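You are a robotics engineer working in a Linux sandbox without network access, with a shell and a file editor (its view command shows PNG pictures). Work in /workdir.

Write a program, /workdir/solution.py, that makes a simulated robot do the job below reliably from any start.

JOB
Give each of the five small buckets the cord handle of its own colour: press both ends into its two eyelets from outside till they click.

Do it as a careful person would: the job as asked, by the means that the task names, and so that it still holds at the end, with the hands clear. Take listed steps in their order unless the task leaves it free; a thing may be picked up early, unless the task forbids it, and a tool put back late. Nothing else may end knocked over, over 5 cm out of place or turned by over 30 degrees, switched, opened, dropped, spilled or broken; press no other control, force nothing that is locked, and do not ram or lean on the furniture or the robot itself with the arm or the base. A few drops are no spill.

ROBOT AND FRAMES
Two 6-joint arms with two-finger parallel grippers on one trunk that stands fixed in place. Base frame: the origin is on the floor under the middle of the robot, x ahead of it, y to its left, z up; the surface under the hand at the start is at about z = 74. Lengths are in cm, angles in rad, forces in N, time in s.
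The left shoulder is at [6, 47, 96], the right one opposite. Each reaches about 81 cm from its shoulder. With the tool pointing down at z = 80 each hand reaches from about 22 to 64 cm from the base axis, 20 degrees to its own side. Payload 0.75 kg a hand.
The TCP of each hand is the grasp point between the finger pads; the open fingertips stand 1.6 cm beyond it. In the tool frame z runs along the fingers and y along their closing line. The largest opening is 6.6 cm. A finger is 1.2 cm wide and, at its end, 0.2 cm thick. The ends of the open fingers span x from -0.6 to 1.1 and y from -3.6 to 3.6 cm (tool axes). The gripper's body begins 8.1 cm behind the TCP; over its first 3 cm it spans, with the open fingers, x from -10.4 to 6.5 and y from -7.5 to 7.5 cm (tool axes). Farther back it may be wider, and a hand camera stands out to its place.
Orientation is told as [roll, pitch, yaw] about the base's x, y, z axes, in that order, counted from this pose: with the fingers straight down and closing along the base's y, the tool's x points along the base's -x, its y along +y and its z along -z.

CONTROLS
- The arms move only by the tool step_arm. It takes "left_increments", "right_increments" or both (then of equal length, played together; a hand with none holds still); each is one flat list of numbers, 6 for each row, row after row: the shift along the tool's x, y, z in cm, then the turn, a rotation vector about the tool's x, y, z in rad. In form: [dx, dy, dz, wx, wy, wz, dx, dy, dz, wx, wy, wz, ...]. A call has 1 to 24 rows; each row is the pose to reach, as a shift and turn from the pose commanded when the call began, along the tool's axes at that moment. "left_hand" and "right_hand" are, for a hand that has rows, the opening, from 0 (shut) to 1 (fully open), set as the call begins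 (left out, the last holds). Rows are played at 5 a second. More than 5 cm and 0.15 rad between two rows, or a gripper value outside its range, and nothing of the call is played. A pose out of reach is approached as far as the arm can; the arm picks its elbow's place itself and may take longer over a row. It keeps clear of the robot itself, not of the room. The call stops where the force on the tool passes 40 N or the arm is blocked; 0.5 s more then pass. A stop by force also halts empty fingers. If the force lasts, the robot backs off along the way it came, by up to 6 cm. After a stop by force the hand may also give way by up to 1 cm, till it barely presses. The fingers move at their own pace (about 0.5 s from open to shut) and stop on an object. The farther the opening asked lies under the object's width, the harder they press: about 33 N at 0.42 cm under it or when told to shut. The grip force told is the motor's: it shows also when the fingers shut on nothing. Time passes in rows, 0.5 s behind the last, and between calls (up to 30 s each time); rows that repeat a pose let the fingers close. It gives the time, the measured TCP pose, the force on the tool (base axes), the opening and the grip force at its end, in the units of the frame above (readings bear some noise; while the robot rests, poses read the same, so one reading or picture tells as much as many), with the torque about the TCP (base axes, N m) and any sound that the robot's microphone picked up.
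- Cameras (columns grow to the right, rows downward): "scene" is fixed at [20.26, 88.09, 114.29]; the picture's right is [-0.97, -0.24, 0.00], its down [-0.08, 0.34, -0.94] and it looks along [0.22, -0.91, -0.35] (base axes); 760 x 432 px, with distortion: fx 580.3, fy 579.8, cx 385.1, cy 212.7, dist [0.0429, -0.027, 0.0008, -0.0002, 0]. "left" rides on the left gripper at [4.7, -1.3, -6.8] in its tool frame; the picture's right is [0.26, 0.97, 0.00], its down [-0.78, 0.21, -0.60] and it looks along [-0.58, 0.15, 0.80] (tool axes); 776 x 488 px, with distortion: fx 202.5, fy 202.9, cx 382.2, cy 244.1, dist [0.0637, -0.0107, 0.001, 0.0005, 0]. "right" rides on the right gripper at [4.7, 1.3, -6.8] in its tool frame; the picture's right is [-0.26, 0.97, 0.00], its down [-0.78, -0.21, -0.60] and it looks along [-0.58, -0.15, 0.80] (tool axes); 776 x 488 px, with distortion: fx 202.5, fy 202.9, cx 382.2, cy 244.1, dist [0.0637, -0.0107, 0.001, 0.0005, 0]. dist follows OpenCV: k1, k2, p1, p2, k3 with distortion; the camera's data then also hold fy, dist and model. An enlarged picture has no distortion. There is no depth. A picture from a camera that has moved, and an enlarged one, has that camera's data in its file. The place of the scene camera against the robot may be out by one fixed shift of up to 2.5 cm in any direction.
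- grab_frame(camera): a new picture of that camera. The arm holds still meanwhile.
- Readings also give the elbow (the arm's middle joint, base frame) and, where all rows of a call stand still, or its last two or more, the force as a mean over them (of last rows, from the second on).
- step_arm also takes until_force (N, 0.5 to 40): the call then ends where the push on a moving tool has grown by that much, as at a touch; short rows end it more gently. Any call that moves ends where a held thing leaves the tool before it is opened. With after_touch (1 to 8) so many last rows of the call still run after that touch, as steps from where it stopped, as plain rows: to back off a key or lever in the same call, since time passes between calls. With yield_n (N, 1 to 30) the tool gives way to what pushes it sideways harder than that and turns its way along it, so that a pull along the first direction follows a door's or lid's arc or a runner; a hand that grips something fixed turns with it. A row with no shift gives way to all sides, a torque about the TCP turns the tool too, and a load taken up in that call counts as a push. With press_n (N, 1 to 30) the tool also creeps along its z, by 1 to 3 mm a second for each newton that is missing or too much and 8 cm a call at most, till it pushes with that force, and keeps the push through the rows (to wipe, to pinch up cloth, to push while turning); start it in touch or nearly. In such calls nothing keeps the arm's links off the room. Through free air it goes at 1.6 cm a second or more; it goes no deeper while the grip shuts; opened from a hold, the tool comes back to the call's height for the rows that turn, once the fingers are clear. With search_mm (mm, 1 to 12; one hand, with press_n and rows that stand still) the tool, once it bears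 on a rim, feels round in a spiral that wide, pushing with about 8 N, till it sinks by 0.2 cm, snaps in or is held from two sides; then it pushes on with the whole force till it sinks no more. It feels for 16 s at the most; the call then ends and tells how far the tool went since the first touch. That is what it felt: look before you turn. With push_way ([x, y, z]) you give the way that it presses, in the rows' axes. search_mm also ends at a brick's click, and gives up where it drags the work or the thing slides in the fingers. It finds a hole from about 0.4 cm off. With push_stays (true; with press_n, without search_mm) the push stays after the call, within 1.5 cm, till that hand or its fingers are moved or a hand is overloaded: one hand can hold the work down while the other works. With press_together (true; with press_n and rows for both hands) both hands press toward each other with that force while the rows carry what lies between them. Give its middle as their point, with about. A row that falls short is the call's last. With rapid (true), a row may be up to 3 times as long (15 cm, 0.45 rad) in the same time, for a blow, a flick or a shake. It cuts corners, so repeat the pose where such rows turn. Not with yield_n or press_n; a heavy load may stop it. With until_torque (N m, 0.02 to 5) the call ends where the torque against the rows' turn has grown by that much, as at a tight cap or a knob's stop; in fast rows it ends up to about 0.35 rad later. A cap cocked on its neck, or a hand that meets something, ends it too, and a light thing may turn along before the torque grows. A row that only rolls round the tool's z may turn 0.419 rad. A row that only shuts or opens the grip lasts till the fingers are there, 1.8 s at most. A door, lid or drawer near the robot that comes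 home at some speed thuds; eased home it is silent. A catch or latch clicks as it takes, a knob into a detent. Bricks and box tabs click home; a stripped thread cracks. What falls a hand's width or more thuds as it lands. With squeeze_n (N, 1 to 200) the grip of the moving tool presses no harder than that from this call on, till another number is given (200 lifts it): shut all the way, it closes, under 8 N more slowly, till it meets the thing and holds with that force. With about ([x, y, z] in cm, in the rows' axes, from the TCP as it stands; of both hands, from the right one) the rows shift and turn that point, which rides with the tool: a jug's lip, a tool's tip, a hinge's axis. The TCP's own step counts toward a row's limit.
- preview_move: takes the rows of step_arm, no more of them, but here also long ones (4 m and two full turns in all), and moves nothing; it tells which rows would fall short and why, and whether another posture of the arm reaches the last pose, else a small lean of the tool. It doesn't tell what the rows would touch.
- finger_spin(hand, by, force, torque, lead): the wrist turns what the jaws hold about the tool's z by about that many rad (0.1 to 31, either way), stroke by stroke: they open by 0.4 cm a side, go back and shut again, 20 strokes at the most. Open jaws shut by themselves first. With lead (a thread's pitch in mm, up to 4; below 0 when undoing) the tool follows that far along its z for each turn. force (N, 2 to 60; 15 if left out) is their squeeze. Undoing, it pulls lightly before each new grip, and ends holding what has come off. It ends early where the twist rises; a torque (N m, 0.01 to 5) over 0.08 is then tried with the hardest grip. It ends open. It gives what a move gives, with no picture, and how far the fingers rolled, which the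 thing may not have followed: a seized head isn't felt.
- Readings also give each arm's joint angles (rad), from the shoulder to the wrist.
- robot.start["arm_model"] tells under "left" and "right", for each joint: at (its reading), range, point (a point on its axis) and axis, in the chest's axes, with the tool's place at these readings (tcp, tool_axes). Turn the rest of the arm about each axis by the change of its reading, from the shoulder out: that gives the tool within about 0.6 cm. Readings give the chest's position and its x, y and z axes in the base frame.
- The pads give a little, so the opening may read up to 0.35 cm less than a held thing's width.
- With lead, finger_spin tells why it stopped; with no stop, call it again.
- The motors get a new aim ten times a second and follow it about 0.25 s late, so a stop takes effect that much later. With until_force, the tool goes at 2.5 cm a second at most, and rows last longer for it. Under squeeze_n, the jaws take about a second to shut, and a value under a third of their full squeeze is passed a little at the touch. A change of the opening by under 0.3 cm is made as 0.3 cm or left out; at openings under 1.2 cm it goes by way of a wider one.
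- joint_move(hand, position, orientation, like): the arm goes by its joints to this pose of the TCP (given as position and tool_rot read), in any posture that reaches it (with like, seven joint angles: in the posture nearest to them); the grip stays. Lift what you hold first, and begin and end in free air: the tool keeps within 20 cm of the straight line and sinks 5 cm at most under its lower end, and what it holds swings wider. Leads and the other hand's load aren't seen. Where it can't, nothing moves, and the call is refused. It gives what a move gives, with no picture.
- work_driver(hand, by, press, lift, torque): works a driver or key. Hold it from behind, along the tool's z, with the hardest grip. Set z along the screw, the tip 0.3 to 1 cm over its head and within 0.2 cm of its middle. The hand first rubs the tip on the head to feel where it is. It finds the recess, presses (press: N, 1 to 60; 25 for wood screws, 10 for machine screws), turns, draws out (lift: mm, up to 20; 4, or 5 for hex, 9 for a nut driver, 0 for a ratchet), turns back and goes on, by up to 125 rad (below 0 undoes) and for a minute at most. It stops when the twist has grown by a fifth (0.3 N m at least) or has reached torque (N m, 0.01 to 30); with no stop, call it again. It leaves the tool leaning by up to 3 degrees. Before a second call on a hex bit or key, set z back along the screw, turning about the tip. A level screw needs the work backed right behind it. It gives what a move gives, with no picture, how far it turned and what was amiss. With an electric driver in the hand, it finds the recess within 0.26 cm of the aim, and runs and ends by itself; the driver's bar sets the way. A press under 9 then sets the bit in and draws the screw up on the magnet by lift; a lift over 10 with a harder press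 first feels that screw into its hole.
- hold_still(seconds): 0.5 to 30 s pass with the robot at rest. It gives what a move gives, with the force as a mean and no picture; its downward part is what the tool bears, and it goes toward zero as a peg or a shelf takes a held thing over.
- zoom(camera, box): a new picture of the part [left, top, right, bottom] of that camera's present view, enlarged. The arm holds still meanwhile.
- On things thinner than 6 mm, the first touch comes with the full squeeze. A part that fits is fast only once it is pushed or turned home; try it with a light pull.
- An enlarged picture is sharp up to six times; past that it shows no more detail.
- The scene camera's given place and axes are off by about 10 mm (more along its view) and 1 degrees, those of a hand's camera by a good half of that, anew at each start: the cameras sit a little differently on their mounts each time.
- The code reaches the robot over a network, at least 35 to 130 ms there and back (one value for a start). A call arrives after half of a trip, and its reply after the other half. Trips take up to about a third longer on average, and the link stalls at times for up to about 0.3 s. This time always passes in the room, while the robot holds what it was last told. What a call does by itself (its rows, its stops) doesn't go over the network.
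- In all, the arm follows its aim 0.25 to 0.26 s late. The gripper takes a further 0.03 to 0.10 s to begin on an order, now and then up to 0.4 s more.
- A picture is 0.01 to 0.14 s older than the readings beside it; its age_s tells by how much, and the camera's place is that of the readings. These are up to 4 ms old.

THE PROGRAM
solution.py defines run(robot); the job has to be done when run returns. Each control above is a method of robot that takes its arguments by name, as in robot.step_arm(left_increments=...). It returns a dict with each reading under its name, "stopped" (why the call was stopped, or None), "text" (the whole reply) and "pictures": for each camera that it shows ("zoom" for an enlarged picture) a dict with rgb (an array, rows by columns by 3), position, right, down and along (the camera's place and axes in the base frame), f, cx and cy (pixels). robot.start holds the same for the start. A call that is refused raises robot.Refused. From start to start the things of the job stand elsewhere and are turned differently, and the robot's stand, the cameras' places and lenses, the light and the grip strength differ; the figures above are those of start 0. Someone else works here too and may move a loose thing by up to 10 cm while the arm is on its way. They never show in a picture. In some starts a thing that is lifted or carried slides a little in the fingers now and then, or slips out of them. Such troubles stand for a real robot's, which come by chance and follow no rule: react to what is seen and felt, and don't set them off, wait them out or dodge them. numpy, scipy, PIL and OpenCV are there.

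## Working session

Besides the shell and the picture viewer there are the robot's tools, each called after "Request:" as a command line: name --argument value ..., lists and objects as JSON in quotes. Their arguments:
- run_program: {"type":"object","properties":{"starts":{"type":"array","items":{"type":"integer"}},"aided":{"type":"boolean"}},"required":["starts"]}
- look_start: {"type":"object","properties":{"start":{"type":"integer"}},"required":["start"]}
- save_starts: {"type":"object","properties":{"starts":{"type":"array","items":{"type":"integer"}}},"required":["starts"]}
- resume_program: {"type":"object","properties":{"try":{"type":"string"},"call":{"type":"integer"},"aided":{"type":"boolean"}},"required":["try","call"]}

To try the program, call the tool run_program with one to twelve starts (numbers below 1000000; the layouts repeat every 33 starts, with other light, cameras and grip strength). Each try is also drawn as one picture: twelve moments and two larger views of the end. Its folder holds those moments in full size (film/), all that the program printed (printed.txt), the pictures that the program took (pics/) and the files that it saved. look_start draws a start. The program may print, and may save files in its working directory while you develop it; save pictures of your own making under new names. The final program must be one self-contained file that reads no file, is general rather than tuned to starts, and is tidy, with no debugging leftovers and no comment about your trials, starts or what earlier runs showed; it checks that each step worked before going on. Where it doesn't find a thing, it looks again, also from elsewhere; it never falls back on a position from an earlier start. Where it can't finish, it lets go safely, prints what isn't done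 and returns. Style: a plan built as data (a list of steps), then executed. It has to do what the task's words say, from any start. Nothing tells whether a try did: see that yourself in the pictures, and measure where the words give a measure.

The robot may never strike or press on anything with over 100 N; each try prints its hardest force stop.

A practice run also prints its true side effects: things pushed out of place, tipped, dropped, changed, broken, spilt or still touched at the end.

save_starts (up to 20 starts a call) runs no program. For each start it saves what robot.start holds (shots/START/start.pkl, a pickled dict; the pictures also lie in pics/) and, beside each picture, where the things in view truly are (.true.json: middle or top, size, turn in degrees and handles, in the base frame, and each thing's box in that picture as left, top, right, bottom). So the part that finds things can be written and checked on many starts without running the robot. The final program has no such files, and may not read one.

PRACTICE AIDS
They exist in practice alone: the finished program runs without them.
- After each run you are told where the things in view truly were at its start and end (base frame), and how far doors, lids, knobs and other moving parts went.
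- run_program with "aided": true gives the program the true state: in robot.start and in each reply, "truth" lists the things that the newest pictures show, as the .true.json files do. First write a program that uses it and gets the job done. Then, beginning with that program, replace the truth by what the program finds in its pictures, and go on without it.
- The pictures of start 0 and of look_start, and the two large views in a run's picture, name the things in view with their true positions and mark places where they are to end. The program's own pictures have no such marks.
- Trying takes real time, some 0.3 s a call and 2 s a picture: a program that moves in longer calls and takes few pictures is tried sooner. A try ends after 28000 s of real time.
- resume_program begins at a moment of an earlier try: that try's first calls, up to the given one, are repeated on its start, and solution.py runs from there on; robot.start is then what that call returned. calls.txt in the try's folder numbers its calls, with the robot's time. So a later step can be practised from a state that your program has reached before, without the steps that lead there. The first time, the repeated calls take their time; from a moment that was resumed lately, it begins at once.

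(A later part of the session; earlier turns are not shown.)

```bash
cd /workdir; cat src/e_survey.py src/f_plan.py
```

```text
BUCKET_VIEWS = [((40, 32, 103), 0.0, 0.45, 0.0), ((42, 10, 103), 0.0, 0.45, 0.0)]
CORD_VIEWS = [((34, 8, 103), 0.0, 0.0, 0.0), ((34, 38, 103), 0.0, 0.0, 0.0)]
MIDDLE_VIEWS = [((34, 6, 103), -0.4, 0.0, 0.0)]
SIDE_VIEWS = [((37, 52, 102), 0.0, 0.0, 0.0), ((42, 38, 98), -1.6, 0.0, 0.0), ((42, 12, 98), -1.6, 0.0, 0.0), ((42, 24, 98), 1.3, 0.0, 0.0)]


def varied(poses, attempt):
    """The same viewpoints, shifted and turned a little otherwise for each attempt."""
    return [(np.add(place, [0, 5 * np.sin(attempt) ** 2, 2 * np.sin(2 * attempt)]), yaw + 0.25 * np.sin(4 * attempt), *rest) for place, yaw, *rest in poses]


class Bucket:
    """What is known of one bucket and of the cord of its colour."""

    def __init__(self, colour):
        self.colour = colour
        self.place, self.angle, self.home = None, 0.0, None
        self.roll, self.allowance = 0.0, None
        self.ends, self.close_seen, self.cord = [], [], np.zeros((0, 3))
        self.taken, self.seated, self.squeezes, self.troubles = False, 0, 0, 0

    def stands_at(self, place):
        self.place = np.r_[place[:2], RIM_Z]

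    def eyelet(self, toward):
        """Place and axes of the eyelet that faces most nearly along a direction."""
        outward = heading(self.angle) * np.sign(heading(self.angle) @ toward)
        return self.place + EYE_OUT * outward - EYE_DROP * UP, axes_along(outward)


def wood_tint(views):
    """The table's own colour in this camera."""
    grid = plan_grid((30, -40), (50, 40), 0.5, TABLE_Z)
    tints = np.vstack([tint(sample(v.rgb, v.pixels(grid)))[v.clear(v.pixels(grid))] for v in views])
    return np.median(tints[tints[:, 1] > 0.15], 0)


def group_labels(places, distance):
    if len(places) < 2:
        return np.zeros(len(places), int)
    return fcluster(linkage(np.array(places)[:, :2], "average"), distance, "distance") - 1


def plug_middle(place, axes):
    return place - axes[:, 0]


def rims_in(view):
    fits = [fit_rim(view, centre, radius) for centre, radius in find_rims(view)]
    return [(centre, axis) for centre, axis, share in fits if share > 0.6]


def calibrate(rig, shots):
    """Finds the joint errors with which all views agree on where the buckets stand."""
    sightings = []
    for arm, picture, joints in shots:
        place, rot = arm.pose_at(joints)
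        sightings += [(arm, joints, rot.T @ (centre - place), rot.T @ axis, centre) for centre, axis in rims_in(arm.view(picture, joints))]
    if len(sightings) < 5:
        raise Trouble("too few buckets were seen")
    seen = np.array([sighting[4] for sighting in sightings])
    groups = group_labels(seen, 7)

    def misfit(x):
        rig.left.bias, rig.right.bias = x[:6], x[6:12]
        errors = [x[:12] / np.tile([0.02, 0.02, 0.02, 0.04, 0.04, 0.06], 2)]
        for (arm, joints, centre, axis, _), group in zip(sightings, groups):
            place, rot = arm.pose_at(joints)
            rim = np.r_[x[12 + 2 * group:14 + 2 * group], RIM_Z]
            errors += [(place + rot @ centre - rim) / (0.1 + 0.005 * np.linalg.norm(centre)), (rot @ axis)[:2] / 0.02]
        return np.concatenate(errors)

    start = np.r_[np.zeros(12), np.ravel([seen[groups == group, :2].mean(0) for group in range(groups.max() + 1)])]
    misfit(least_squares(misfit, least_squares(misfit, start, loss="soft_l1").x, loss="cauchy", f_scale=1.5).x)


class Scene:
    """The table and the things on it, as last seen."""

    def __init__(self, rig):
        self.rig = rig
        self.buckets = [Bucket(colour) for colour in TINTS]
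        self.near, self.sides, self.far = None, None, None

    def standing(self, but=None):
        return [bucket for bucket in self.buckets if bucket.place is not None and bucket is not but]

    def shoot(self, poses):
        shots = []
        for arm in self.rig.free_arms():
            arm.other.park()
            for pose in poses:
                arm.travel(*arm.mirrored(pose), Arm.WIDE)
                shots.append((arm, arm.picture(), arm.joints))
        return shots

    def survey(self):
        """Calibrates both hands and maps the table."""
        shots = self.shoot(BUCKET_VIEWS + CORD_VIEWS + SIDE_VIEWS)
        for arm in self.rig.arms:
            own = [(picture, joints) for owner, picture, joints in shots if owner is arm]
            arm.mount = fit_mount([picture for picture, _ in own], *arm.mount, arm.width)
            arm.wood = wood_tint([arm.view(*shot) for shot in own])
        calibrate(self.rig, shots)
        views = [arm.view(picture, joints) for arm, picture, joints in shots]
        self.map_buckets(views)
        self.map_edges([self.hide_buckets(view) for view in views])
        self.map_cords(views)

    def look_again(self, poses):
        views = [arm.view(picture, joints) for arm, picture, joints in self.shoot(poses)]
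        self.map_buckets(views)
        self.map_cords([self.hide_buckets(view) for view in views])

    def map_edges(self, views):
        grid = plan_grid((12, -80), (82, 80), 0.5, TABLE_Z)
        votes = np.zeros(grid.shape[:2])
        for view in views:
            pixels = view.pixels(grid)
            wooden = (tint(sample(view.rgb, pixels)) - view.wood > 0.6 * GREY).all(-1)
            votes += view.clear(pixels) * (wooden - 0.5) * unit(view.place - grid)[..., 2] ** 4
        wooden = np.sign(votes)
        near = np.cumsum(wooden[:70, 80:-80].mean(1)).argmin()
        across_table = np.cumsum(wooden[near + 4:near + 50].mean(0) - 0.05)
        self.near, self.sides = grid[near, 0, 0], grid[0, [across_table[:160].argmin(), 160 + across_table[160:].argmax()], 1]
        ends = grid[near + np.cumsum(wooden[near:] + 0.1, 0).argmax(0), 0, 0]
        on_table = (grid[0, :, 1] > self.sides[0] + 4) & (grid[0, :, 1] < self.sides[1] - 4)
        self.far = grid[0, on_table, 1], ndimage.minimum_filter(ndimage.median_filter(ends[on_table], 25), 9)

    def map_buckets(self, views):
        """Renews the buckets' places. A rim is told by the colour under it and by which bucket stood there."""
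        sightings = [(centre, wall_colours(view, centre), np.linalg.norm(centre - view.place) ** -3) for view in views for centre, _ in rims_in(view)]
        if not sightings:
            return
        centres, colours, weights = map(np.array, zip(*sightings))
        groups = group_labels(centres, 7)
        members = [groups == group for group in range(groups.max() + 1)]
        places = np.array([np.average(centres[member], 0, weights[member]) for member in members])
        votes = np.array([colours[member].sum(0) / (colours[member].sum() + 0.04) for member in members])
        for vote, bucket in zip(votes.T, self.buckets):
            if bucket.place is not None:
                moved = np.linalg.norm(places - bucket.place, axis=1)
                vote += (1.0 * (moved < 3.5) - 0.6 * (moved > 13)) / np.sqrt([member.sum() for member in members])
        for group, index in zip(*linear_sum_assignment(-np.maximum(votes, 0.35))):
            if votes[group, index] > 0.35:
                self.buckets[index].stands_at(places[group])

    def hide_buckets(self, view):
        """Marks what the buckets cover in a view, so that their walls are not taken for cords."""
        for bucket in self.standing():
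            outline = np.vstack([circle(bucket.place, RIM_RADIUS + 0.5, 16)[0], circle(bucket.place - RIM_HEIGHT * UP, FOOT_RADIUS + 0.6, 16)[0]])
            view.hide(outline)
        return view

    def map_cords(self, views):
        """Renews what is known of the loose cords, as far as these views show the table."""
        low, high = (self.near - 1, self.sides[0] + 1), (max(bucket.place[0] for bucket in self.standing()) + 4, self.sides[1] - 1)
        grid = plan_grid(low, high, 0.2, TABLE_Z + 0.3)

        def steepness(points):
            return np.array([view.clear(view.pixels(points)) * unit(view.place - points)[..., 2] for view in views])

        steep = steepness(grid)
        steepest = steep > np.maximum(0.5, steep.max(0) - 0.02)
        for bucket in (bucket for bucket in self.buckets if not bucket.taken):
            lying, found = np.zeros(grid.shape[:2], bool), []
            for view, own in zip(views, steepest):
                match = view.match(bucket.colour)
                lying |= (sample(match, view.pixels(grid)) > 0.4) & own
                found += find_plugs(view, match, np.maximum(low, view.place[:2] - 30), np.minimum(high, view.place[:2] + 30))
            found = [end for end in found if bucket.colour != "black" or plug_middle(*end[1:])[0] > self.near + 1.2]
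            found += [(0.41 if steepness(place[None]).max() > 0.8 else 0.7, place, axes) for place, axes in bucket.ends]
            groups = group_labels([plug_middle(*end[1:]) for end in found], 1.6)
            ends = [[end for end, label in zip(found, groups) if label == group] for group in set(groups)]
            ends.sort(key=lambda sightings: -sum((score - 0.4) ** 2 for score, _, _ in sightings))
            bucket.ends = [max(sightings, key=lambda end: end[0])[1:] for sightings in ends[:2]]
            bucket.ends = [next((close for close in bucket.close_seen[::-1] if np.linalg.norm(plug_middle(*close) - plug_middle(*end)) < 1.2
                                 and abs(close[1][:, 0] @ end[1][:, 0]) > 0.9), end) for end in bucket.ends]
            unseen = bucket.cord[steepness(bucket.cord).max(0) < 0.5] if len(bucket.cord) else bucket.cord
            bucket.cord = np.vstack([grid[lying & (grid[..., 0] > self.near + 1.5)], unseen])


FINGER_SECTIONS = [(1.6, -0.55, 0.55, 0.25), (0.3, -1.0, 0.8, 0.8), (-1.0, -1.4, 1.05, 1.35), (-2.0, -1.8, 1.4, 2.0),
                   (-3.0, -2.1, 1.7, 2.6), (-4.5, -2.7, 2.1, 3.6), (-6.3, -3.3, 2.3, 4.0)]
HAND_BOXES = [((-3, -7.5, -11), (3, 7.5, -8.1)), ((-10.5, -2.5, -14), (-3, 2.5, -10)), ((3, -3, -12), (7, 3, -6.3))]
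PLUG_OPENING, WALL_OPENING = 2.8, 2.8
GRASP, SLOPE = np.array([-1.1, 0.0, 1.25]), 0.2
WORK_ROLL = 0.25


def hand_points(opening):
    """Points all over the fingers and the gripper's body, in tool axes."""
    fingers = [(x, side * (opening / 2 + thick * share), z) for z, back, front, thick in FINGER_SECTIONS
               for side in (-1, 1) for x, share in ((back, 0.3), (0, 1), (front, 1))]
    return np.vstack([fingers] + [list(product(*(np.linspace(a, b, int((b - a) / 2) + 2) for a, b in zip(*box)))) for box in HAND_BOXES])


OPEN_HAND, SHUT_HAND = hand_points(PLUG_OPENING), hand_points(1.0)


def crowding(gap, wanted=2.0, least=0.4):
    return np.inf if gap < least else 2 * max(0.0, wanted - gap) ** 2


def cheapest(options):
    """The option whose first item, its cost, is lowest; None if none is possible."""
    return min((option for option in options if np.isfinite(option[0])), key=lambda option: option[0], default=None)


def gaps(scene, points, but=None):
    """How far points keep from the buckets and from what stands behind them."""
    x, y, z = np.moveaxis(points, -1, 0)
    gap = np.interp(y, *scene.far) - x + 0.25 * (z - TABLE_Z)
    for bucket in scene.standing(but):
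        gap = np.minimum(gap, np.maximum(np.hypot(x - bucket.place[0], y - bucket.place[1]) - RIM_RADIUS, z - RIM_Z - RIM_ROLL))
        for side in (-7.5, 7.5) if bucket.seated else ():
            plug = bucket.place + side * heading(bucket.angle)
            gap = np.minimum(gap, np.maximum(np.hypot(x - plug[0], y - plug[1]) - 1.2, z - RIM_Z))
    return gap


def hand_gap(scene, arm, place, rot, hand=OPEN_HAND, but=None):
    """The room round a hand, which also has to keep out of the other arm's corner."""
    points = place + hand @ rot.T
    return min(gaps(scene, points, but).min(), (arm.sign * points[:, 1]).min() + 32)


def plan_pick(scene, bucket):
    """The best way to take an end of a bucket's cord: cost, arm, end, pitch, roll."""
    if bucket.place is None:
        return None
    options, ends, but = [], bucket.ends, None
    if bucket.seated:
        place, axes = bucket.eyelet(heading(bucket.angle))
        ends, but = [(place, axes * [-1, -1, 1])], bucket
    strange = np.vstack([other.cord for other in scene.buckets if other is not bucket])
    for end, arm in product(ends, scene.rig.arms):
        local = (strange - end[0]) @ end[1] + [1.0, 0, 0]
        clutter = min(12.0, 0.2 * np.sum((np.abs(local) < [1.3, 1.9, 3.0]).all(1)))
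        handover = np.clip(arm.sign * bucket.place[1], 0, 8)
        for pitch, roll in product((SLOPE, 0.1, 0.3), (0, -0.15, 0.15, -0.3, 0.3, -0.42, 0.42)):
            place, rot = plug_grasp(*end, pitch, roll)
            cost = arm.strain(place, rot) + 0.1 * sum(arm.strain([*place[:2], level], rot) for level in np.linspace(CLEAR_Z, place[2] + 5, 3))
            cost += crowding(hand_gap(scene, arm, place, rot, but=but))
            options.append((cost + clutter + handover + 10 * abs(pitch - SLOPE) + 25 * roll ** 2, arm, end, pitch, roll))
    return cheapest(options)


def plug_grasp(place, axes, pitch, roll):
    """The tool's pose for holding a plug that has its front face at a place."""
    rot = facing(bearing(axes[:, 0]), pitch + np.arcsin(axes[2, 0]), roll)
    return place - rot @ GRASP, rot


def standing_costs(scene, bucket, places):
    """How ill each place suits a bucket: near an edge, near other buckets, or on cords."""
    room = gaps(scene, places, bucket) - RIM_RADIUS
    edge = np.minimum.reduce([places[:, 0] - scene.near, places[:, 1] - scene.sides[0], scene.sides[1] - places[:, 1]]) - FOOT_RADIUS
    costs = np.where((room < 0.8) | (edge < 1.5), np.inf, 2 * np.maximum(2 - room, 0) ** 2 + 0.3 * np.maximum(5 - edge, 0) ** 2)
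    for other in scene.buckets:
        if len(other.cord):
            under = np.clip((FOOT_RADIUS + 2 - cdist(places[:, :2], other.cord[:, :2])) / 1.5, 0, 1)
            costs += np.minimum(0.15 * under.sum(1), 6)
        for place, axes in other.ends:
            costs += 15 * np.clip(FOOT_RADIUS + 2.6 - np.linalg.norm((places - place + 0.7 * axes[:, 0])[:, :2], axis=1), 0, 2)
    return costs


def pick_costs(scene):
    """How hard it is to get at all the cords that still lie on the table."""
    plans = [plan_pick(scene, bucket) for bucket in scene.buckets if bucket.ends]
    return sum(min(plan[0], 60) if plan else 60 for plan in plans)


def plan_rest_spot(scene, bucket):
    """A place for a bucket near its home, but out of the way of the cords still to be taken: cost, place."""
    was = bucket.place, bucket.angle
    home, bucket.angle = bucket.home or was
    places = home + plan_grid((-18, -16), (4.1, 16.1), 2.0, 0).reshape(-1, 3)
    costs = standing_costs(scene, bucket, places) + np.linalg.norm(places - home, axis=1)
    for side in (-9, 9) if bucket.seated else ():
        costs += 2 * np.maximum(2.5 - gaps(scene, places + side * heading(bucket.angle) - 3 * UP, bucket), 0) ** 2
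    bucket.place = home + [100, 0, 0]
    best, least = (np.inf,), pick_costs(scene)
    for index in np.argsort(costs)[:60]:
        if costs[index] + least < best[0]:
            bucket.place = places[index]
            best = cheapest([best, (costs[index] + pick_costs(scene), places[index])])
    bucket.place, bucket.angle = was
    return cheapest([best])


def press_cost(scene, bucket, centre, angle, roll):
    """How ill a bucket's place and turn suit the two hands at its eyelets."""
    cost = 0.0
    for arm in scene.rig.arms:
        outward = arm.sign * heading(angle % np.pi)
        place, rot = plug_grasp(centre + EYE_OUT * outward - EYE_DROP * UP, axes_along(-outward), SLOPE, roll)
        cost += arm.strain(place, rot) + max(abs(outward[0]) - 0.5, 0) ** 2 * 150
        if np.isfinite(cost):
            loop = place + np.array([3.5 * outward, 6 * outward]) - UP
            cost += crowding(min(hand_gap(scene, arm, place + 2 * outward, rot, but=bucket), gaps(scene, loop, bucket).min()))
    return cost


def stands_ready(scene, bucket):
    """Whether a bucket has been brought and still stands fit for pressing."""
    if bucket.allowance: note("ready?", bucket.place, bucket.angle, press_cost(scene, bucket, bucket.place, bucket.angle, bucket.roll), bucket.allowance)
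    return bool(bucket.allowance) and bucket.place[0] > scene.near + FOOT_RADIUS and (
        press_cost(scene, bucket, bucket.place, bucket.angle, bucket.roll) < bucket.allowance)


def plan_work_spot(scene, bucket):
    """Where both hands can best get at a bucket's eyelets: cost, place, angle, roll of the hands."""
    places = plan_grid((scene.near + 6, -21), (55, 21.1), 1.0, RIM_Z).reshape(-1, 3)
    costs = standing_costs(scene, bucket, places) + 0.004 * places[:, 1] ** 2
    best = (np.inf,)
    for index in np.argsort(costs):
        for skew, roll in product((0, -0.3, 0.3), (-WORK_ROLL, WORK_ROLL)):
            cost, pose = costs[index] + 15 * skew ** 2, (places[index], np.pi / 2 + skew, roll)
            if cost < best[0]:
                best = cheapest([best, (cost + press_cost(scene, bucket, *pose), *pose)]) or best
    return cheapest([best])


def plan_way(scene, bucket, goal, swing):
    """A bucket's way between the others, by one corner: cost, and the places and turns at the corner and the end."""
    corners = plan_grid((scene.near + 5, scene.sides[0] + 6), (58, scene.sides[1] - 6), 2.0, RIM_Z).reshape(-1, 1, 3)
    corners = np.vstack([corners, [[(bucket.place + goal) / 2]]])
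    parts = np.linspace(0, 1, 21)[1:, None]
    path = np.hstack([bucket.place + parts * (corners - bucket.place), corners + parts * (goal - corners)])
    length = np.linalg.norm(corners - bucket.place, axis=2) + np.linalg.norm(corners - goal, axis=2)
    room = gaps(scene, path, bucket) - RIM_RADIUS
    least = min(0.5, gaps(scene, bucket.place, bucket) - RIM_RADIUS - 0.1)
    costs = np.where(room.min(1) < least, np.inf, 0.05 * length[:, 0] + 3 * (np.maximum(2.5 - room, 0) ** 2).mean(1))
    options = []
    for share in (0.5, 0.0, 1.0):
        angles = bucket.angle + swing * np.r_[share * parts[:, 0], share + (1 - share) * parts[:, 0]]
        lobes = 7.5 * np.array([heading(angle) for angle in angles])
        plugs = np.minimum(gaps(scene, path + lobes, bucket), gaps(scene, path - lobes, bucket))
        total = costs + 3 * bool(bucket.seated) * (np.maximum(2.5 - plugs, 0) ** 2).mean(1)
        options.append((total.min(), [(corners[total.argmin(), 0], share * swing), (goal, swing)]))
    return options


def wall_grasp(centre, angle, side, pitch):
    """The tool's pose for holding a bucket by its wall."""
    return centre + 5.8 * heading(angle) - 0.7 * UP, facing(angle + side * np.pi / 2, pitch, side * 0.12)


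def plan_carry(scene, bucket, arms, goal, swings):
    """The best way to carry a bucket to a place, turning it by one of some angles: cost, arm, grasp, way."""
    best = (np.inf,)
    for swing, (base, way), arm in ((s, way, arm) for s in swings for way in plan_way(scene, bucket, goal, s) for arm in arms):
        for offset, side, pitch in product((0.7, 1.1, 1.57, 2.05, 2.45, -0.7, -1.1, -1.57, -2.05, -2.45), (-1, 1), (0.0, 0.25, 0.5)):
            cost, rolls = base + swings[swing] + 2 * abs(pitch - 0.25), []
            for (centre, turned), hand in zip([(bucket.place, 0.0)] + way, (OPEN_HAND, SHUT_HAND, OPEN_HAND)):
                if cost >= best[0]:
                    break
                place, rot = wall_grasp(centre, bucket.angle + offset + turned, side, pitch)
                cost += 0.6 * arm.strain(place, rot) + 0.2 * arm.strain([*place[:2], CLEAR_Z], rot)
                if cost < best[0]:
                    cost += crowding(hand_gap(scene, arm, place, rot, hand, bucket))
                    rolls.append(arm.sign * (arm.posture(place, rot) @ [-1, 0, 0, 0, 0, 1]) - turned)
            if cost < best[0] and np.ptp(rolls) < np.pi:
                best = cost, arm, (offset, side, pitch), way
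    return cheapest([best])
```

```bash
cd /workdir; sed -n 1,300p src/g_job.py
```

```text
HANGING = (35, 17, 128), np.pi / 2, -0.2, -0.8
TAKING = (35, -14, 97), np.pi - 1.65, SLOPE - np.pi / 2, 0.0
ABREAST = (33, 8.5, 106), 0.0, 0.3, -0.3
LYING_SLACK = (1.2, 1.2, 0.25, 0.06, 0.2)
HANGING_SLACK = (2.0, 2.0, 1.3, 0.12, 0.15)
NEAR_SLACK = (0.45, 0.45, 0.35, 0.06, 0.1)


class Plug:
    """A cord end between the fingers, in tool axes."""

    def __init__(self, place, rot):
        self.place, self.rot = place * [1, 0, 1], axes_along(rot[:, 0] * [1, 0, 1], -UP)
        self.seated = False

    @property
    def tip(self):
        return self.place + PIN_LENGTH * self.rot[:, 0]

    @property
    def slope(self):
        return float(np.arcsin(self.rot[2, 0]))

    @property
    def fault(self):
        """Over 1 if the plug sits too ill in the fingers to be pressed home."""
        x, _, z = self.place - self.rot[:, 0]
        return max(abs(x + 0.15) / 0.42, (z - 1.0) / 0.4, (1.0 - z) / 0.8, abs(self.slope - SLOPE) / 0.18)


def locate_plug(arm, colour, place, axes, slack):
    """The pose of a loose plug that is expected at a place, give or take some slack."""
    view = arm.peer(place - axes[:, 0], 3.0 + 4 * slack[0])
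    guesses = [(place, axes)] + [(place - 2 * axes[:, 0], axes * [-1, -1, 1])] * (slack is LYING_SLACK)
    place, axes, score = max((fit_plug(view, *guess, slack, colour) for guess in guesses), key=lambda fit: fit[2])
    note("plug", round(score, 2), 0, place, axes[:, 0], "in hand", (place - arm.pose[0]) @ arm.pose[1], axes[:, 0] @ arm.pose[1])
    if score < 0.42:
        raise Trouble(f"the {colour} cord's end is not where it was")
    return np.maximum(place, [-np.inf, -np.inf, TABLE_Z + 0.1]), axes


def measure_plug(arm):
    """Looks how the plug sits in the fingers now; it may have slid or pivoted."""
    plug = arm.plug
    view = arm.view_from(arm.enlarged(arm.at(plug.place + [0.4, 0, 0]), 4.2), np.zeros(3), np.eye(3), [-arm.sign])
    place, rot, score = fit_plug(view, plug.place, plug.rot, (0.08, 0.04, 0.08, 0.05, 0.04))
    for slope in (-0.5, -0.25, 0.0, 0.2, 0.45) if score < 0.58 else ():
        axes = axes_along([-np.cos(slope), 0, np.sin(slope)], -UP)
        fit = fit_plug(view, np.array([0, 0, 1.1]) + 1.1 * axes[:, 0], axes, (0.3, 0.04, 0.25, 0.12, 0.04))
        if fit[2] - 0.06 > score:
            place, rot, score = fit[0], fit[1], fit[2] - 0.06
    plug.place, plug.rot = place, rot
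    note("held", arm.side, arm.plug.place, arm.plug.rot[:, 0], round(score, 2), "fault", round(arm.plug.fault, 2))


def shut_on_plug(arm, place, axes):
    at, rot = arm.pose
    arm.grip(0)
    note("shut", arm.width, arm.read("gripper_force"))
    if 0.9 < arm.width < 1.35:
        arm.plug = Plug((place - at) @ rot, rot.T @ axes)
        measure_plug(arm)
    if not arm.plug or arm.plug.fault > 2.5:
        let_go(arm)
        raise Trouble("the fingers did not get the plug properly")


def let_go(arm):
    arm.plug = None
    arm.grip(PLUG_OPENING)


def check_grips(rig):
    for arm in rig.holders():
        if arm.width < 0.75:
            raise Trouble(f"the plug has left the {arm.side} hand")


def pick_cord(scene, bucket):
    """Takes up the cord by one end: a loose one from the table, or the one that sits in the bucket already."""
    rig = scene.rig
    if bucket.seated == 2 or rig.holders():
        return
    plan = plan_pick(scene, bucket)
    note("pick plan", plan and (round(plan[0], 1), plan[1].side, plan[2][0], plan[3:]))
    if not plan:
        raise Trouble(f"the {bucket.colour} bucket or a free end of its cord was not found")
    _, arm, end, pitch, roll = plan
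    place, axes = end
    arm.other.park()
    at, rot = plug_grasp(place, axes, pitch, roll)
    arm.travel([*at[:2], CLEAR_Z], rot, PLUG_OPENING)
    scene.map_buckets([arm.view(arm.picture())])
    for height, slack, opening in ((5.0, LYING_SLACK, None), (1.8, NEAR_SLACK, None), (0.8 * abs(roll) - 0.03, NEAR_SLACK, 2.2)):
        at, rot = plug_grasp(place, axes, pitch, roll)
        if hand_gap(scene, arm, at, rot, but=bucket if bucket.seated else None) < -0.6:
            raise Trouble(f"a bucket stands too near the {bucket.colour} cord's end")
        arm.go(at - min(height, 1.8) * rot[:, 2] + max(height - 1.8, 0) * UP, rot, opening, pace=2.5)
        place, axes = locate_plug(arm, bucket.colour, place, axes, slack)
        if axes[:, 0] @ end[1][:, 0] < 0:
            bucket.close_seen.append((place, axes))
            raise Trouble(f"the {bucket.colour} cord's end points the other way")
    for _ in range(2):
        error = (place - arm.at(GRASP)) @ arm.pose[1] * [1, 1, arm.read("contact_force")[2] < 6]
        if (np.abs(error) < [0.2, 0.4, 0.25]).all():
            break
        rig.nudge({arm: (GRASP, arm.at(GRASP + error))})
        place, axes = locate_plug(arm, bucket.colour, place, axes, NEAR_SLACK)
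    arm.unload()
    shut_on_plug(arm, place, axes)
    arm.plug.seated = bool(bucket.seated)
    arm.rise(CLEAR_Z, pace=1.5)
    check_grips(rig)
    bucket.taken, bucket.ends, bucket.close_seen, bucket.cord = True, [], [], np.zeros((0, 3))
    arm.park()
    check_grips(rig)


def sight_bucket(scene, bucket, arm):
    """Takes a close look at a bucket for its place and, while its eyelets are empty, for its turn."""
    options = []
    for angle, pitch in product(np.arange(16) * np.pi / 8, (0.15, 0.4)):
        rot = facing(angle + np.pi, pitch)
        place = bucket.place + 10 * heading(angle) + 11 * UP - rot @ (arm.mount[0] * [0, -1, 0])
        options.append((0.3 * arm.strain(place, rot) + crowding(hand_gap(scene, arm, place, rot), 6, 3), angle, place, rot))
    looked = []
    for _ in range(3):
        choice = cheapest((cost + 4 * np.sin(angle - bucket.angle) ** 2 + sum(12 * np.cos(angle - old) ** 4 for old in looked), angle, *pose)
                          for cost, angle, *pose in options)
        if not choice:
            break
        looked.append(choice[1])
        arm.travel(*choice[2:], Arm.WIDE)
        view = arm.peer(bucket.place, 20)
        rims = [fit_rim(view, *rim) for rim in find_rims(view, bucket.place[:2] - 2, bucket.place[:2] + 2)]
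        if not rims or rims[0][2] < 0.5 or np.linalg.norm(rims[0][0] - bucket.place) > 3.5:
            break
        centre, axis, _ = rims[0]
        if scene.buckets[wall_colours(view, centre).argmax()] is not bucket:
            break
        score, _, axes = find_eyelet(view, centre, axis)
        note("sight", bucket.colour, centre, axis, round(rims[0][2], 2), "eye", round(score, 2), axes is not None and round(bearing(axes[:, 0]), 2))
        bucket.stands_at(centre)
        if bucket.seated:
            return
        if score > 0.6:
            bucket.angle = bearing(axes[:, 0])
            return
    raise Trouble(f"the {bucket.colour} bucket is not where it was")


def carry(scene, bucket, arm, grasp, way):
    """Takes a bucket by its wall and carries it just above the table."""
    offset, side, pitch = grasp
    place, rot = wall_grasp(bucket.place, bucket.angle + offset, side, pitch)
    arm.travel(place - 4 * rot[:, 2], rot, WALL_OPENING)
    view = arm.view(arm.picture())
    centre, _, share = fit_rim(view, bucket.place)
    note("rim", centre - bucket.place, round(share, 2), view.clear(view.pixels(circle(centre, RIM_RADIUS)[0])).mean())
    if share < 0.5 * view.clear(view.pixels(circle(centre, RIM_RADIUS)[0])).mean() or np.linalg.norm(centre - bucket.place) > 1.8:
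        raise Trouble(f"the {bucket.colour} bucket is not where it was")
    arm.go(*wall_grasp(centre, bucket.angle + offset, side, pitch), pace=1.0)
    arm.grip(0)
    note("shut", arm.width)
    if not 0.04 < arm.width < 0.45:
        raise Trouble(f"the fingers did not get the {bucket.colour} bucket's wall")
    (place, rot), angle = arm.pose, bucket.angle
    arm.load = place[2]
    arm.go(place + 3 * UP, rot, pace=1.0)
    for goal, swing in way:
        if arm.width < 0.04:
            raise Trouble(f"the {bucket.colour} bucket has slipped from the fingers")
        spin = turn(swing * UP)
        arm.go(np.r_[goal[:2], centre[2] + 3] + spin @ (place - centre), spin @ rot, pace=1.8)
        bucket.stands_at(goal)
        bucket.angle = angle + swing
    set_down(arm)


def set_down(arm):
    """Lowers a carried bucket to the height at which it was taken, and lets go."""
    (place, rot), level, arm.load = arm.pose, arm.load, None
    if arm.width > 0.04:
        arm.go([*place[:2], level + 0.1], rot, pace=0.6)
    arm.grip(WALL_OPENING)
    arm.go(arm.at([0, 0, -4]), rot, pace=1.5)


def bring_bucket(scene, bucket):
    rig = scene.rig
    if bucket.seated or stands_ready(scene, bucket):
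        return
    for arm in rig.free_arms():
        if np.linalg.norm((bucket.place - arm.shoulder)[:2]) > 71 or bucket.troubles > 1 and arm.sign * bucket.place[1] < 0:
            take_hanging_end(arm, bucket.colour)
    if not rig.free_arms():
        leave_end_hanging(rig.left if bucket.place[1] > 0 else rig.right)
    arm = rig.free_arms()[0]
    scene.look_again(MIDDLE_VIEWS)
    sight_bucket(scene, bucket, arm)
    bucket.home = bucket.home or (bucket.place, bucket.angle)
    spot = plan_work_spot(scene, bucket)
    note("spot", spot)
    if not spot:
        raise Trouble(f"there is no room to work on the {bucket.colour} bucket")
    _, goal, angle, bucket.roll = spot
    swing = (angle - bucket.angle) % np.pi
    plan = plan_carry(scene, bucket, [arm], goal, {swing: 0.5 * swing, swing - np.pi: 0.5 * (np.pi - swing)})
    note("carry plan", plan and (plan[0], plan[2:]))
    if not plan:
        raise Trouble(f"the {bucket.colour} bucket cannot be brought")
    carry(scene, bucket, *plan[1:])
    sight_bucket(scene, bucket, arm)
    bucket.allowance = press_cost(scene, bucket, goal, angle, bucket.roll) + 6
    if not stands_ready(scene, bucket):
        raise Trouble(f"the {bucket.colour} bucket does not stand as it should")


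def hold_abreast(rig):
    """Brings both hands, with the cord between them, side by side over the table."""
    low = {arm: arm.raised(CLEAR_Z + 6) for arm in rig.arms if arm.pose[0][2] < CLEAR_Z}
    if low:
        rig.drive(low, pace=2.0)
    rig.go({arm: arm.mirrored(ABREAST) for arm in rig.arms}, pace=2.5)


def leave_end_hanging(arm):
    """Takes one hand's end of the cord to where it would hang, and lets go of it."""
    place, rot = arm.mirrored(TAKING)
    hold_abreast(arm.rig)
    arm.rig.go({arm: (place - rot @ GRASP + 1.5 * UP, rot), arm.other: arm.other.mirrored(HANGING)}, pace=2.5)
    let_go(arm)
    arm.go(place - 10 * rot[:, 2], rot, Arm.WIDE, pace=2.0)


def take_hanging_end(arm, colour):
    rig = arm.rig
    place, rot = arm.mirrored(TAKING)
    arm.rise(place[2] + 1)
    rig.go({arm: (place - 10 * rot[:, 2], rot), arm.other: arm.other.mirrored(HANGING)}, pace=3.0)
    arm.grip(Arm.WIDE)
    rig.wait(2.5)
    check_grips(rig)
    place, axes = locate_plug(arm, colour, place, axes_along(-UP, rot[:, 2]), HANGING_SLACK)
    for back in (3.5, 0.0):
        rot = axes_along(-axes[:, 0], rot[:, 2]) @ turn([0, -SLOPE, 0])
        arm.go(place - rot @ (GRASP + [0, 0, back - 0.1]), rot, 3.4, least=5)
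        place, axes = locate_plug(arm, colour, place, axes, np.multiply(NEAR_SLACK, 1 + back / 4))
    for _ in range(3):
        if (np.abs((place - arm.at(GRASP - [0, 0, 0.1])) @ arm.pose[1]) < [0.16, 0.4, 0.2]).all():
            break
        rig.nudge({arm: (GRASP - [0, 0, 0.1], place)})
        place, axes = locate_plug(arm, colour, place, axes, NEAR_SLACK)
    shut_on_plug(arm, place, axes)
    hold_abreast(rig)
    check_grips(rig)


def take_both_ends(scene, bucket):
    """Gets a plug into each hand, and takes anew one that sits badly."""
    rig = scene.rig
    if bucket.seated == 2:
        return
    for allowed in (0.7, 0.9, 1.1, 1.3):
        for arm in rig.free_arms():
            take_hanging_end(arm, bucket.colour)
        for arm in rig.arms:
            measure_plug(arm)
        worst = max(rig.loose_holders(), key=lambda arm: arm.plug.fault)
        if worst.plug.fault < allowed:
            return
        leave_end_hanging(worst)
    raise Trouble("the plugs keep sitting badly in the fingers")


def eyelet_view(arm, place, span):
    view = arm.peer(place, span)
    at, rot = arm.pose
    view.hide(at + (arm.plug.place + 1.06 * lathe(PLUG_BODY + PLUG_BARB, 12) @ arm.plug.rot.T) @ rot.T)
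    return view


def sight_eyelets(arms, eyes, search, least=0.35):
    """Renews the pose of the open eyelet that each hand expects. Returns the hands that see none."""
    blind = []
    for arm in arms:
        view = eyelet_view(arm, eyes[arm][0], 3.0 + 1.8 * search)
        slack = (0.3 * min(search, 2) + 0.05,) * 3 + (0.05 if search > 2 else 0.003, 0.02 + 0.06 * search)
        place, axes, edges = fit_eyelet(view, *eyes[arm], search, slack)
        note("eyelet", arm.side, place, axes[:, 0], edges, round(eyelet_score(view, place[None], axes)[0], 2), "rel", (place - arm.at(arm.plug.tip)) @ axes)
        if edges >= 15 and eyelet_score(view, place[None], axes)[0] > least:
            eyes[arm] = place, axes_along(axes[:, 0])
        else:
            blind.append(arm)
    return blind


def pin_pose(arm, eye, roll, offset=(0, 0, 0)):
```

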